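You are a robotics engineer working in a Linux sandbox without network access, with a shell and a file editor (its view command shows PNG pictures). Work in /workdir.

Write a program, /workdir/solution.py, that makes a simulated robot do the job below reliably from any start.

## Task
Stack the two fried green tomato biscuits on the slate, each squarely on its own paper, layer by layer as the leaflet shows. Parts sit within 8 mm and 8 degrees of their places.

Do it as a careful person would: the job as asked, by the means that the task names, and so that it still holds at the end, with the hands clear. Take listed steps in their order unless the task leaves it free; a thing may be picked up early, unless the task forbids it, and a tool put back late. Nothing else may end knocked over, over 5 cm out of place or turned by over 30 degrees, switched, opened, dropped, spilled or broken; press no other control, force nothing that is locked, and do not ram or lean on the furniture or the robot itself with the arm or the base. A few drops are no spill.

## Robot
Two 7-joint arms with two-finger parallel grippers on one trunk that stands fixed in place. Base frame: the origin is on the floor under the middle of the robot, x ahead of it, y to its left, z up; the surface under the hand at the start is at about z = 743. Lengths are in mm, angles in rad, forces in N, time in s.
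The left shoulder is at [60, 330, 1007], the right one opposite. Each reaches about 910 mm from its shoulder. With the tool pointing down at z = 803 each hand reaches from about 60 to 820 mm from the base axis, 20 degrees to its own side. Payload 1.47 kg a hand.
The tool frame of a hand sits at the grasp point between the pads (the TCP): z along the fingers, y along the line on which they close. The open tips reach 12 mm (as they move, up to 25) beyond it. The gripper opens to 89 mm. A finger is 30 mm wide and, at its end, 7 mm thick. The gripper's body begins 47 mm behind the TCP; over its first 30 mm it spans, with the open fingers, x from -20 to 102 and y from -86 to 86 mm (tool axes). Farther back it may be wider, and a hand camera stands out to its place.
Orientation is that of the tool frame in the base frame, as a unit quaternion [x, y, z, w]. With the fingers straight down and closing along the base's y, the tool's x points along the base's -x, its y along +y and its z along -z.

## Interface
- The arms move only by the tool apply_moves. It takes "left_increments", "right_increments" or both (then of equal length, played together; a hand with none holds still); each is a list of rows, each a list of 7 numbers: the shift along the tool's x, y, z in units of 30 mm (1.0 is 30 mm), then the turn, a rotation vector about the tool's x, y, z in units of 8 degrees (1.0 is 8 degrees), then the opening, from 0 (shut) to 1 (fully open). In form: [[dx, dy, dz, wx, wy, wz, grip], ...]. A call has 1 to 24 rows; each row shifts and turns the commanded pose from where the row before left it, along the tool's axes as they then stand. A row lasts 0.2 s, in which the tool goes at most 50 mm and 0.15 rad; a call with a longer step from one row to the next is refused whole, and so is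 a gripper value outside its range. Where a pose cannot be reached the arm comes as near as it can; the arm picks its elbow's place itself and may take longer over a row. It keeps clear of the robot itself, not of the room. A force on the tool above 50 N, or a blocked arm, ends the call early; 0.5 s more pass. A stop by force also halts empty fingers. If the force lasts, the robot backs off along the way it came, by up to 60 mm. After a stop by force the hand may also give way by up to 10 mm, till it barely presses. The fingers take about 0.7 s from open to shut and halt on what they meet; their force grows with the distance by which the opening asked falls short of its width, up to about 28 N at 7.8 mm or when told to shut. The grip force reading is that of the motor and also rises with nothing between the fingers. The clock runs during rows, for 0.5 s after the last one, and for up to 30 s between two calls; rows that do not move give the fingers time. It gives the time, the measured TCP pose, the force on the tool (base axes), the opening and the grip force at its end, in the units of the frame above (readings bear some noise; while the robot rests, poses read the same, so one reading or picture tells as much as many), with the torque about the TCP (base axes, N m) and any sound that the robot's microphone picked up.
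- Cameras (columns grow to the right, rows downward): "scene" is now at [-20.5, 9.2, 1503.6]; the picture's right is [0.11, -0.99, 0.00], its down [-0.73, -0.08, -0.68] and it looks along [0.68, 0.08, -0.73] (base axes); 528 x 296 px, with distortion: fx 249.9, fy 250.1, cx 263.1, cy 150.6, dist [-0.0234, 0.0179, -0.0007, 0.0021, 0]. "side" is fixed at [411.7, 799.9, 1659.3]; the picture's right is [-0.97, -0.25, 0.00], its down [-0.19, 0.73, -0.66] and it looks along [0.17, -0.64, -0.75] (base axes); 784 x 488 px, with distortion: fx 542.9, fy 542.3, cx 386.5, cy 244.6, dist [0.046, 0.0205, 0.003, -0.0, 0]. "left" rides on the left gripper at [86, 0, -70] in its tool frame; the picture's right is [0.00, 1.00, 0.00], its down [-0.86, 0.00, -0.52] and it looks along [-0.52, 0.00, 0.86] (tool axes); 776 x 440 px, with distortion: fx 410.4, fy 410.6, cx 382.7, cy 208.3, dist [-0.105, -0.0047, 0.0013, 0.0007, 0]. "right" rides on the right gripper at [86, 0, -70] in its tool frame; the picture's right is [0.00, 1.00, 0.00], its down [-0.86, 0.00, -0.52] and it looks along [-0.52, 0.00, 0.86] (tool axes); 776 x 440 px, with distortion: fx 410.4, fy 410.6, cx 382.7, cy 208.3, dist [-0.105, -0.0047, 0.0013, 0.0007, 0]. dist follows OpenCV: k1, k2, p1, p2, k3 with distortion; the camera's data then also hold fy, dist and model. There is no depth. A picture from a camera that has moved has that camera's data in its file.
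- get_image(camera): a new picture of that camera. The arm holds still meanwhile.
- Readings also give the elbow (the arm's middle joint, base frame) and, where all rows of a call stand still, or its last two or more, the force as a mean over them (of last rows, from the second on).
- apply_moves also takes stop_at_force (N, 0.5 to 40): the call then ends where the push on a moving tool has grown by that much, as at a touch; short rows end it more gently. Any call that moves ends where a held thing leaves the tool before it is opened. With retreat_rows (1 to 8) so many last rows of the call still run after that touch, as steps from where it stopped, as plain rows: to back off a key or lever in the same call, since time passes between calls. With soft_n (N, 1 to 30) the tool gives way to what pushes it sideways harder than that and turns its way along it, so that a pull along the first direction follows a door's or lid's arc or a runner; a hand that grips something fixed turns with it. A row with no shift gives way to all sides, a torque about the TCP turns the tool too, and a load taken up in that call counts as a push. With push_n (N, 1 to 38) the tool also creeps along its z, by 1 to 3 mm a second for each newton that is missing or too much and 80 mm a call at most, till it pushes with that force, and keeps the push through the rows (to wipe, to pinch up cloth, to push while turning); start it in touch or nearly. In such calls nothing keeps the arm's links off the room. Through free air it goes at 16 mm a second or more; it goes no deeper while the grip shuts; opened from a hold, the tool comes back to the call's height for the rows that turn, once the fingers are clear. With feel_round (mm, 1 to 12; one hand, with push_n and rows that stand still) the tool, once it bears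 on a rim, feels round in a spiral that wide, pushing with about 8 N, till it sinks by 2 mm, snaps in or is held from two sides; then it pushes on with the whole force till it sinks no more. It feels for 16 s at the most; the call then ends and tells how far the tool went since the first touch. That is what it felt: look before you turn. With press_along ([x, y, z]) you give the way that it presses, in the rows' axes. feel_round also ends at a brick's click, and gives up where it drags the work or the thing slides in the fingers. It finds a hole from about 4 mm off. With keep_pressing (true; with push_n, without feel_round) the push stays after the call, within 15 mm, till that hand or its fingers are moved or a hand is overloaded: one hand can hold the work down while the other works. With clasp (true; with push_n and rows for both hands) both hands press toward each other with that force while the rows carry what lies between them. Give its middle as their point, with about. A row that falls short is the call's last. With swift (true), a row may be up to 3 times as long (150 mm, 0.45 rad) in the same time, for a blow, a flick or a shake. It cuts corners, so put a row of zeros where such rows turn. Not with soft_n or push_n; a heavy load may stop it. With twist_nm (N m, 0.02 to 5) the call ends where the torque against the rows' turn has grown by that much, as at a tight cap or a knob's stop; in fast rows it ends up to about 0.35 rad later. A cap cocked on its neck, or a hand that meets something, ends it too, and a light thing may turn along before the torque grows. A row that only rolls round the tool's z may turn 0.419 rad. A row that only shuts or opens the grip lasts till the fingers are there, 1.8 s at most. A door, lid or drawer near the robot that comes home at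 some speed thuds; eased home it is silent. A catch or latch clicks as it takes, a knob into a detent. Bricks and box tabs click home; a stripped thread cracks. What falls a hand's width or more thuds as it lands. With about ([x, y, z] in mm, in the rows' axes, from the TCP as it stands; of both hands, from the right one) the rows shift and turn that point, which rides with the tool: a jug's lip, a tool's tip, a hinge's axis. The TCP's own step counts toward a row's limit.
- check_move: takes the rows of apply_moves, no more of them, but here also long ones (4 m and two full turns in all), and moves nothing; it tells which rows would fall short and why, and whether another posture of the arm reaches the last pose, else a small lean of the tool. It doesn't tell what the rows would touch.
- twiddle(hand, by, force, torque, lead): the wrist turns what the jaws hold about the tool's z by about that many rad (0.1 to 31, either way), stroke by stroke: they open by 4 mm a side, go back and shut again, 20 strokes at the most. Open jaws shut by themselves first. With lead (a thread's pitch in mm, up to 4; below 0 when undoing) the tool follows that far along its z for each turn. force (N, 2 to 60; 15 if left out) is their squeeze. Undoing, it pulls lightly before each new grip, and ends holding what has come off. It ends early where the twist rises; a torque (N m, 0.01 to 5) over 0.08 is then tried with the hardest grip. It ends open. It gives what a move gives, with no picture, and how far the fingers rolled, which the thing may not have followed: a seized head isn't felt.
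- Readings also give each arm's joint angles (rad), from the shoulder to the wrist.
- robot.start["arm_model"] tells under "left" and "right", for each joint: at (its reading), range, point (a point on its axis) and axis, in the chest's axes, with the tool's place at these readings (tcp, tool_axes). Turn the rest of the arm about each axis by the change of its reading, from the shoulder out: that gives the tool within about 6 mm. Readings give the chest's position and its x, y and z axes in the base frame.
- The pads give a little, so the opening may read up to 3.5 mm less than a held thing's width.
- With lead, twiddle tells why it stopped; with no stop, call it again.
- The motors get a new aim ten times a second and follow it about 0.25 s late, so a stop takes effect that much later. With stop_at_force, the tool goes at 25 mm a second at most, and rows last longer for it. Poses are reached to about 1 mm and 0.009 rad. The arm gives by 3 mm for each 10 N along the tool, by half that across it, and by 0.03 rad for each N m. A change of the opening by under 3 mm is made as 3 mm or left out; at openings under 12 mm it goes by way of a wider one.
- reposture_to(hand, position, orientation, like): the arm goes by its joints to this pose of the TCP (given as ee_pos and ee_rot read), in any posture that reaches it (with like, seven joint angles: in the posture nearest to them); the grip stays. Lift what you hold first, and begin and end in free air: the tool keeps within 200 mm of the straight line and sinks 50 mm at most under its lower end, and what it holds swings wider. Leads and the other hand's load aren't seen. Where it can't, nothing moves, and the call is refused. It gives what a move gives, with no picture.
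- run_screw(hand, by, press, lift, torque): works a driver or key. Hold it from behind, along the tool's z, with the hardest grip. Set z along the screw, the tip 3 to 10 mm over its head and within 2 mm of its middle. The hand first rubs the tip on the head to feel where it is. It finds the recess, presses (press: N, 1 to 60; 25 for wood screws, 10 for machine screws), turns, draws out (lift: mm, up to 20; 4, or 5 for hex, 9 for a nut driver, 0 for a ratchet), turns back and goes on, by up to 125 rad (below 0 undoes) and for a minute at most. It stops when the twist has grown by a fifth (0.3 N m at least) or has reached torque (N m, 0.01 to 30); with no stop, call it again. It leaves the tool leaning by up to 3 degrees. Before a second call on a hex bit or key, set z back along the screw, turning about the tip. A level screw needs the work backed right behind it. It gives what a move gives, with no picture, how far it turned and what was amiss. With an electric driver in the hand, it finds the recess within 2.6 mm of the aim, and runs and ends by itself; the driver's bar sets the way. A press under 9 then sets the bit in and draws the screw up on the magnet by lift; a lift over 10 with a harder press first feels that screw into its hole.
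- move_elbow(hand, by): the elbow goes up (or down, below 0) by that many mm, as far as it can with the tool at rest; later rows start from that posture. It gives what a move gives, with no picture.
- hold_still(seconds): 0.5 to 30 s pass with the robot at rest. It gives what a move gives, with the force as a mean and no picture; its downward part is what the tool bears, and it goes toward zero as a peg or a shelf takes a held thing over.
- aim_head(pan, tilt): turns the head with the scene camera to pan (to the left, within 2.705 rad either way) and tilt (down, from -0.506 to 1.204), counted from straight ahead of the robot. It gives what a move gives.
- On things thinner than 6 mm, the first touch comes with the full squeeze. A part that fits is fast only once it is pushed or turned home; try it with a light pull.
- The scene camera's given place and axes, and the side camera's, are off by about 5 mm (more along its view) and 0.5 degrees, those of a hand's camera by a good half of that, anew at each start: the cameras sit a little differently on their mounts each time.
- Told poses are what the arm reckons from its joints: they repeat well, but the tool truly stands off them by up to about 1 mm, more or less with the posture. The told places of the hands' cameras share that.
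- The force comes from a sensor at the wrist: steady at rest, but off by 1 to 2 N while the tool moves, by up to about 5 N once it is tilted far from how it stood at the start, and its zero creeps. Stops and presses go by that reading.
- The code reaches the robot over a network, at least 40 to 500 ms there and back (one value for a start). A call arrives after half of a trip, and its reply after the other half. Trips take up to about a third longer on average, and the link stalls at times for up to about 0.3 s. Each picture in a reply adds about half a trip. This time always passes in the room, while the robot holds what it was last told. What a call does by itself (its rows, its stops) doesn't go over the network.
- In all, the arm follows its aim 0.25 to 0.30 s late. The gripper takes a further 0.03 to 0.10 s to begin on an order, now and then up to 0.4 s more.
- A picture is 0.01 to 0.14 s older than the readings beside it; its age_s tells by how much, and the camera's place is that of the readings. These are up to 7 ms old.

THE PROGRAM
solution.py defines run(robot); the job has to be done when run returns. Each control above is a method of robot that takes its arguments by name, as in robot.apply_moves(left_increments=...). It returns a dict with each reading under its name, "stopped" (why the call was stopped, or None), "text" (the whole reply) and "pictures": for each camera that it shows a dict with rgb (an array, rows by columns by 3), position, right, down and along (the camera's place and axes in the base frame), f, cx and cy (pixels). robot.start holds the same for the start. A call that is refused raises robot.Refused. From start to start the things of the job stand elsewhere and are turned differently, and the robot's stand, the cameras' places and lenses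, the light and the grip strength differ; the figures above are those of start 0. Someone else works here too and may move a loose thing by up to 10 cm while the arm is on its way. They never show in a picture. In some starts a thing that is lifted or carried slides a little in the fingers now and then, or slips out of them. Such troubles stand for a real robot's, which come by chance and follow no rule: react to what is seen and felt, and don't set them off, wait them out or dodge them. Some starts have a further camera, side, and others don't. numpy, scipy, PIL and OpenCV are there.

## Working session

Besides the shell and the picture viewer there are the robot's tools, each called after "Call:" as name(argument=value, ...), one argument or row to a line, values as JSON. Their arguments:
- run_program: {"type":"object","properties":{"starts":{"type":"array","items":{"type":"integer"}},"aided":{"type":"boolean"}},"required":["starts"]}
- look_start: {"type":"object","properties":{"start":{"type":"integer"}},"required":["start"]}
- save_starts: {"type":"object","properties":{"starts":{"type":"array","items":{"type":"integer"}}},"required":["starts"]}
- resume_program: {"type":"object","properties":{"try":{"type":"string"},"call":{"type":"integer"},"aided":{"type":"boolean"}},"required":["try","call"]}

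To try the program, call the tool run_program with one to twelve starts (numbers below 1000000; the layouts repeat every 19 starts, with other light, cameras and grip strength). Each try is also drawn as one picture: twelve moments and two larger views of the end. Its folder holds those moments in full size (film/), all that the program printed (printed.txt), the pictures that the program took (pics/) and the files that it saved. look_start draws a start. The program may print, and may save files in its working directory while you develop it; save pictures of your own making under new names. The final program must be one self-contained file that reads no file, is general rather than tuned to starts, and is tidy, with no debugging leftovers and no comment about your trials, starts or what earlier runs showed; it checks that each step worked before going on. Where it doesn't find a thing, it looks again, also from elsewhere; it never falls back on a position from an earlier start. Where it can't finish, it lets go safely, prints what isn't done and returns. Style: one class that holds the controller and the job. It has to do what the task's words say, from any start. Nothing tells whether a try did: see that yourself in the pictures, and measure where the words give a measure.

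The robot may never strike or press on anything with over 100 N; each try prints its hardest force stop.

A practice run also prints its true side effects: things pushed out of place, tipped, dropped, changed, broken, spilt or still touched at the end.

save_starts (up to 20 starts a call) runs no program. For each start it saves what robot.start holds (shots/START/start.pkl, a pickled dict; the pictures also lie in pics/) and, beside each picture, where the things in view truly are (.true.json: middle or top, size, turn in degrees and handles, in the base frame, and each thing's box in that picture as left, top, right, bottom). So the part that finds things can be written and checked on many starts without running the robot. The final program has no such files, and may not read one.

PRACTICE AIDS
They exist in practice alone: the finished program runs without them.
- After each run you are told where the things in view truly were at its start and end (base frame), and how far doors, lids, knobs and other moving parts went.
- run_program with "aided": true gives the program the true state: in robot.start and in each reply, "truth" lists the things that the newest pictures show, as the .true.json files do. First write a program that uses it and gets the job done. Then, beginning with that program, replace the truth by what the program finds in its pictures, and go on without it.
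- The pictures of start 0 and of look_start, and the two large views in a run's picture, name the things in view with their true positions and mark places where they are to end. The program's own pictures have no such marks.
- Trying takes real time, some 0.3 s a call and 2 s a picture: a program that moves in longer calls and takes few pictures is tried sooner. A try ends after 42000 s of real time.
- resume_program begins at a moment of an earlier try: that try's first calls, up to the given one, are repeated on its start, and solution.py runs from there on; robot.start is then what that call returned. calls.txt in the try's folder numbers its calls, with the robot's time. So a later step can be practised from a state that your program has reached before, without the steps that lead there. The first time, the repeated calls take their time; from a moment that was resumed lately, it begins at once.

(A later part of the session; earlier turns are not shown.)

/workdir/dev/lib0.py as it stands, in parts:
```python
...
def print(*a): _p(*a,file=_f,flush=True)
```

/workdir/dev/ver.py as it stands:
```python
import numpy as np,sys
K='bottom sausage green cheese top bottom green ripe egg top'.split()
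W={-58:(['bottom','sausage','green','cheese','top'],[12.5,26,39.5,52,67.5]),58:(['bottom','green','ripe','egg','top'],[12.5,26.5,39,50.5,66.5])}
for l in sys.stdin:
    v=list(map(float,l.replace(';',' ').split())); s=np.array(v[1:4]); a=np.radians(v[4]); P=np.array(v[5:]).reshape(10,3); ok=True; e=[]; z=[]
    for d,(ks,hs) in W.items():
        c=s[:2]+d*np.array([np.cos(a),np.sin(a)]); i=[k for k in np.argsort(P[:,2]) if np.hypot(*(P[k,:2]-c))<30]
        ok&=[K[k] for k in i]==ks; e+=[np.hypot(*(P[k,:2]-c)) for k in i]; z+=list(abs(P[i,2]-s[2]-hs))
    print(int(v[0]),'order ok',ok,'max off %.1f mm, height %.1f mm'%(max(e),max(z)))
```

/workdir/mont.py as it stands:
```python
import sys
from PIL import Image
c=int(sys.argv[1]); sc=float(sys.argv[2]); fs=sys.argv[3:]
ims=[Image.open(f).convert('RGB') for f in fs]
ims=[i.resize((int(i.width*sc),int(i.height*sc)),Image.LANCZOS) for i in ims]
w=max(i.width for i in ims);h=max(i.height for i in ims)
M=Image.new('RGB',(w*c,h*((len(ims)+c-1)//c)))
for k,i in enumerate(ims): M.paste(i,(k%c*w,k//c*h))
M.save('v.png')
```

```bash
cd /workdir && python dev/ver.py <<'EOF'
11087 598 -31 737 30; 647 -1 750; 548 -59 763; 647 -1 764; 548 -60 789; 548 -60 805; 549 -60 750; 548 -59 777; 648 -1 776; 647 -1 788; 647 0 804
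12095 608 -44 750 -11; 551 -33 763; 551 -32 776; 664 -55 777; 550 -32 802; 665 -55 817; 665 -56 763; 550 -31 790; 665 -54 789; 665 -55 801; 552 -32 818
13103 637 78 743 -154; 585 51 755; 688 104 768; 585 52 769; 689 104 794; 585 52 809; 689 104 755; 689 104 782; 584 53 781; 585 52 793; 688 103 810
14111 657 55 753 -169; 600 45 766; 713 66 779; 600 44 780; 714 66 805; 600 45 820; 714 66 766; 713 67 793; 601 46 792; 599 45 804; 713 66 821
15119 671 -25 742 -9; 729 -34 755; 614 -16 768; 728 -34 768; 613 -16 794; 728 -34 808; 613 -16 755; 614 -17 781; 728 -34 781; 728 -34 792; 614 -16 809
16127 636 -16 742 12; 693 -4 754; 581 -28 767; 693 -4 768; 580 -28 793; 693 -4 808; 580 -28 754; 580 -28 781; 695 -2 780; 694 -5 792; 580 -27 809
17135 590 17 751 141; 546 54 764; 636 -19 777; 544 54 777; 636 -19 803; 546 54 817; 636 -19 764; 635 -20 790; 547 54 790; 546 54 801; 636 -20 818
18143 639 -59 751 170; 583 -50 764; 696 -69 777; 583 -50 778; 696 -68 803; 582 -49 818; 697 -70 764; 696 -69 791; 583 -49 790; 582 -50 802; 698 -69 819
19151 620 -27 746 -9; 677 -37 758; 563 -18 772; 678 -35 772; 564 -19 798; 677 -36 812; 563 -18 758; 564 -18 785; 680 -36 785; 677 -36 796; 563 -18 813
700003 678 22 753 104; 666 78 765; 692 -34 779; 664 79 779; 691 -33 805; 664 77 819; 693 -36 765; 692 -34 792; 666 80 792; 664 77 803; 693 -34 820
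EOF
cat > dev/seq.py <<'EOF'
import sys,glob,re
# per pick attempt: number of pictures, and whether the fingers closed
for d in sorted(glob.glob('/workdir/runs/%s_*'%sys.argv[1])):
    L=[l.split() for l in open(d+'/calls.txt') if l[0].isdigit()]
    s=''.join({'get_image':'P','check_move':'C','apply_moves':'m','hold_still':'h'}.get(l[3],'r') for l in L)
    print(d[14:],[f"{m.start()+1}:{m.group().count('P')}{'' if 'h' in m.group() else '-nogrip'}" for m in re.finditer(r'C+[^C]*',s)])
EOF
python dev/seq.py '02[78]'; python - <<'EOF'
from PIL import Image
import glob
ds=sorted(glob.glob('/workdir/runs/02[78]_*'))
M=Image.new('RGB',(5*320,4*220))
for k,d in enumerate(ds):
    i=Image.open(sorted(glob.glob(d+'/film/11_*'))[0]); w,h=i.size
    M.paste(i.crop((int(w*.25),int(h*.2),int(w*.85),int(h*.85))).resize((320,220),Image.LANCZOS),(k%5*320,k//5*220))
M.save('/workdir/v.png')
EOF
```

```text
11087 order ok True max off 2.3 mm, height 0.5 mm
12095 order ok True max off 2.2 mm, height 0.5 mm
13103 order ok True max off 1.6 mm, height 1.0 mm
14111 order ok True max off 2.3 mm, height 0.5 mm
15119 order ok True max off 1.1 mm, height 0.5 mm
16127 order ok True max off 3.0 mm, height 1.0 mm
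17135 order ok True max off 2.1 mm, height 0.5 mm
18143 order ok True max off 1.9 mm, height 0.5 mm
19151 order ok True max off 2.7 mm, height 0.5 mm
700003 order ok True max off 2.7 mm, height 0.5 mm
027_start1007 ['26:7', '60:2-nogrip', '67:7', '106:7', '146:7', '183:7', '230:7', '276:7', '311:7', '346:7', '379:8']
027_start10079 ['26:7', '60:7', '95:7', '135:7', '175:7', '222:7', '257:7', '290:7', '325:7', '358:8']
027_start2015 ['24:7', '65:7', '100:7', '137:7', '180:7', '220:7', '258:7', '301:7', '336:7', '369:8']
027_start3023 ['34:7', '76:7', '111:7', '145:7', '182:8', '232:7', '283:7', '319:7', '354:7', '391:8']
027_start4031 ['34:7', '77:7', '110:7', '147:7', '194:7', '229:7', '270:7', '306:7', '341:7', '379:8']
027_start5039 ['34:7', '68:7', '111:7', '154:7', '191:7', '234:7', '281:7', '319:7', '354:7', '387:8']
027_start6047 ['26:7', '70:7', '105:7', '145:7', '182:7', '229:7', '269:7', '307:7', '352:7', '385:8']
027_start7055 ['34:7', '68:7', '106:7', '143:7', '180:7', '214:7', '267:7', '307:3-nogrip', '316:7', '361:7', '396:8']
027_start8063 ['34:7', '68:7', '108:7', '145:7', '185:7', '222:7', '263:7', '301:7', '336:7', '369:8']
027_start9071 ['24:7', '58:7', '98:7', '141:7', '178:7', '215:8', '262:7', '307:7', '348:7', '392:8']
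028_start11087 ['24:7', '64:7', '98:7', '145:7', '183:7', '220:7', '264:7', '304:7', '349:2-nogrip', '356:8', '391:8']
028_start12095 ['24:2-nogrip', '31:7', '73:7', '108:7', '145:7', '182:7', '225:7', '266:7', '309:7', '344:7', '378:8']
028_start13103 ['26:7', '63:7', '96:7', '140:8', '177:7', '220:7', '261:7', '298:7', '336:7', '372:8']
028_start14111 ['26:7', '63:7', '98:7', '135:7', '178:7', '222:7', '265:8', '303:7', '338:7', '376:8']
028_start15119 ['24:7', '58:7', '91:7', '126:7', '166:7', '203:7', '249:3-nogrip', '258:7', '297:7', '332:7', '365:8']
028_start16127 ['24:7', '58:7', '92:7', '135:7', '172:7', '214:7', '255:7', '298:7', '333:7', '366:8']
028_start17135 ['26:9', '64:7', '98:7', '144:7', '181:7', '221:7', '259:7', '299:7', '337:7', '380:8']
028_start18143 ['24:7', '58:7', '93:7', '127:7', '167:7', '214:7', '255:7', '291:7', '332:7', '367:8']
028_start19151 ['24:7', '58:7', '98:7', '132:7', '169:7', '212:7', '250:7', '301:7', '336:7', '369:8']
028_start700003 ['26:7', '69:7', '104:7', '144:8', '186:7', '239:7', '274:7', '312:7', '357:7', '393:8']
```

View /workdir/v.png

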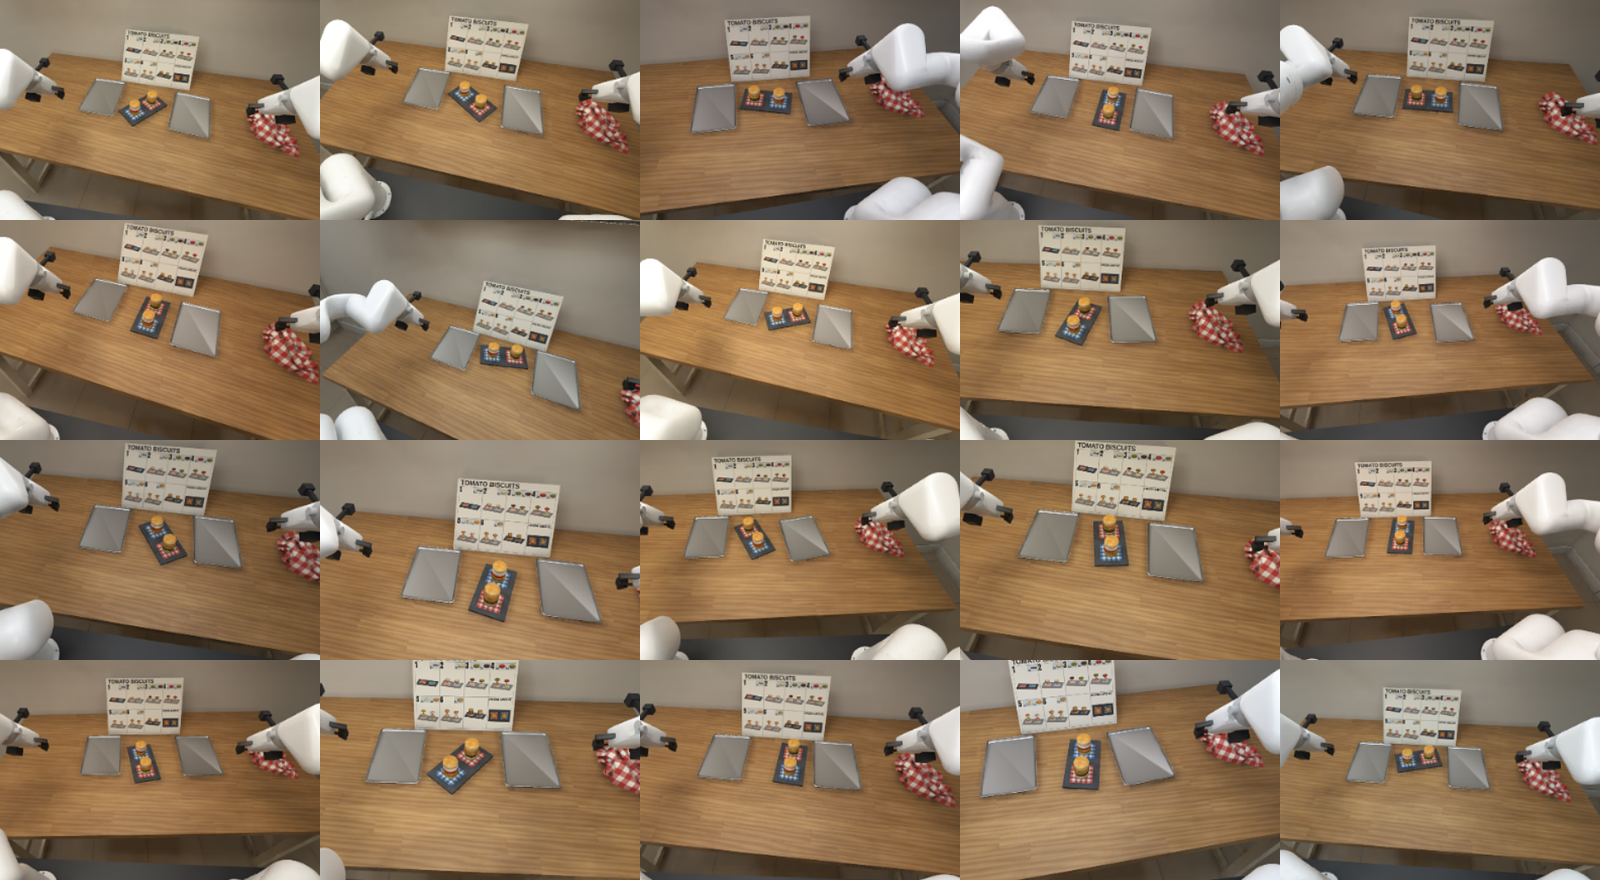

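```bash
cd /workdir && python - <<'EOF'
import glob,os
fs=[]
for d,c in (('027_start1007',60),('027_start7055',307),('028_start11087',349),('028_start12095',24),('028_start15119',249)):
    P=sorted((int(os.path.basename(f).split('_')[0]),f) for f in glob.glob(f'runs/{d}/pics/*.png') if not os.path.basename(f).startswith('000'))
    calls=[int(l.split()[0]) for l in open(f'runs/{d}/calls.txt') if 'get_image' in l]
    k=max(i for i,n in enumerate(calls) if n<c)
    print(d,len(P),len(calls),k)
    fs+=[P[i][1] for i in (k,k+1,k+2)]
os.system('python mont.py 3 0.55 '+' '.join(fs))
EOF
cmp dev/main.py solution.py && echo same; cmp solution.py runs/028_start700003/solution.py && echo same-as-run
```

```text
027_start1007 84 84 17
027_start7055 89 89 63
028_start11087 84 84 65
028_start12095 83 83 9
028_start15119 84 84 51
same
same-as-run
```

View /workdir/v.png

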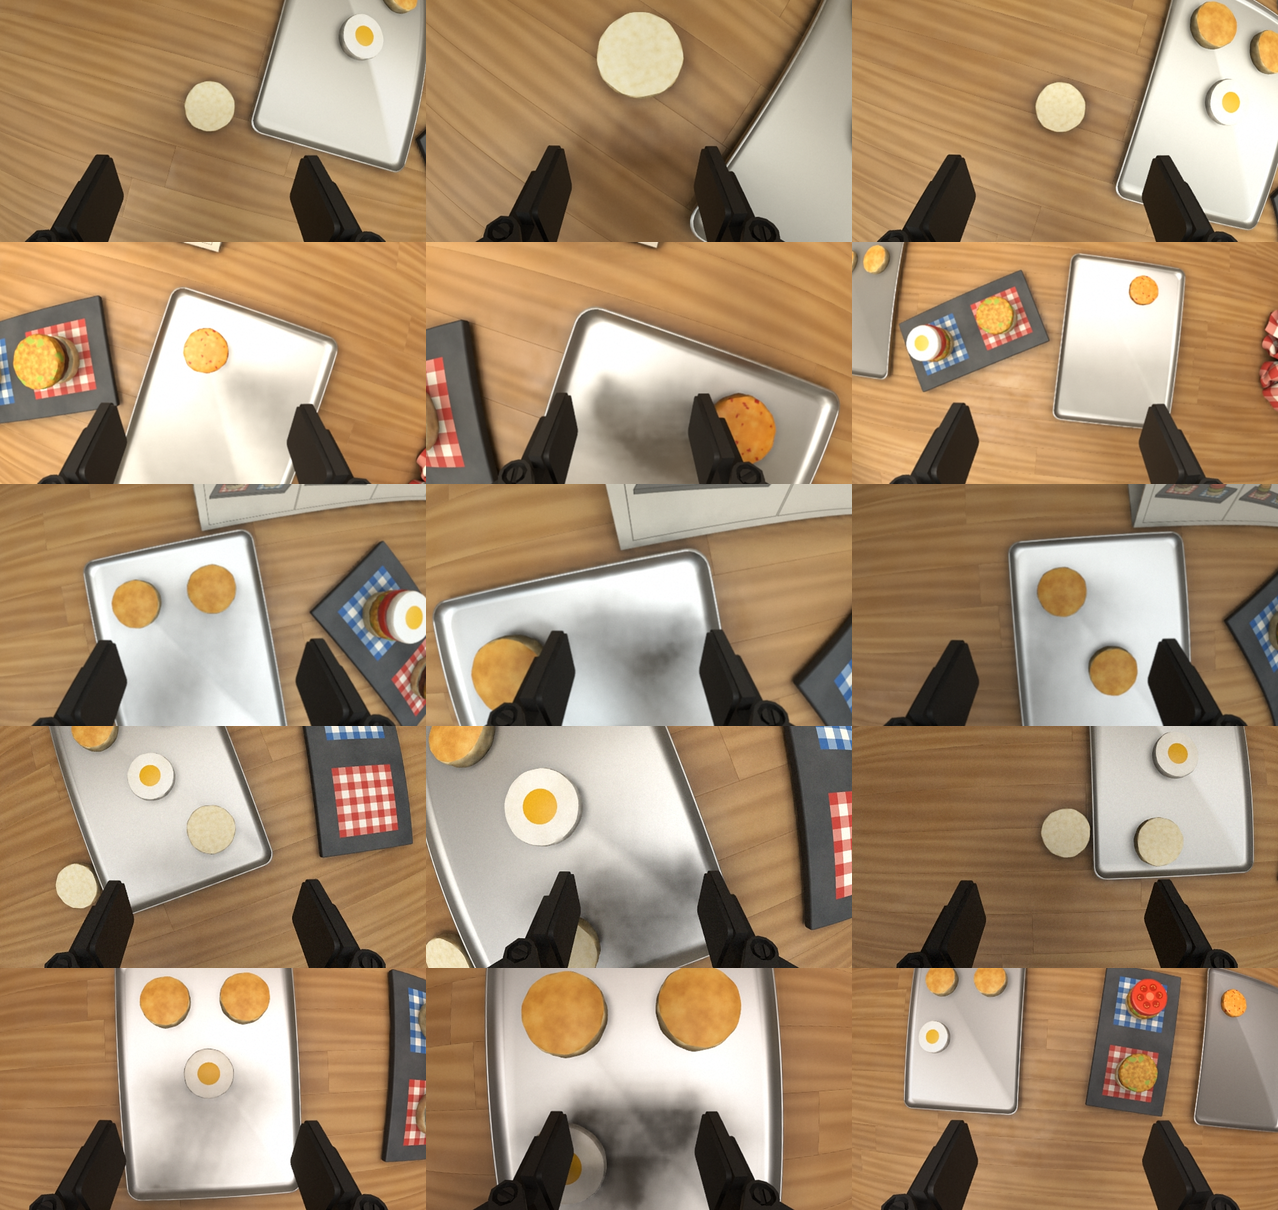

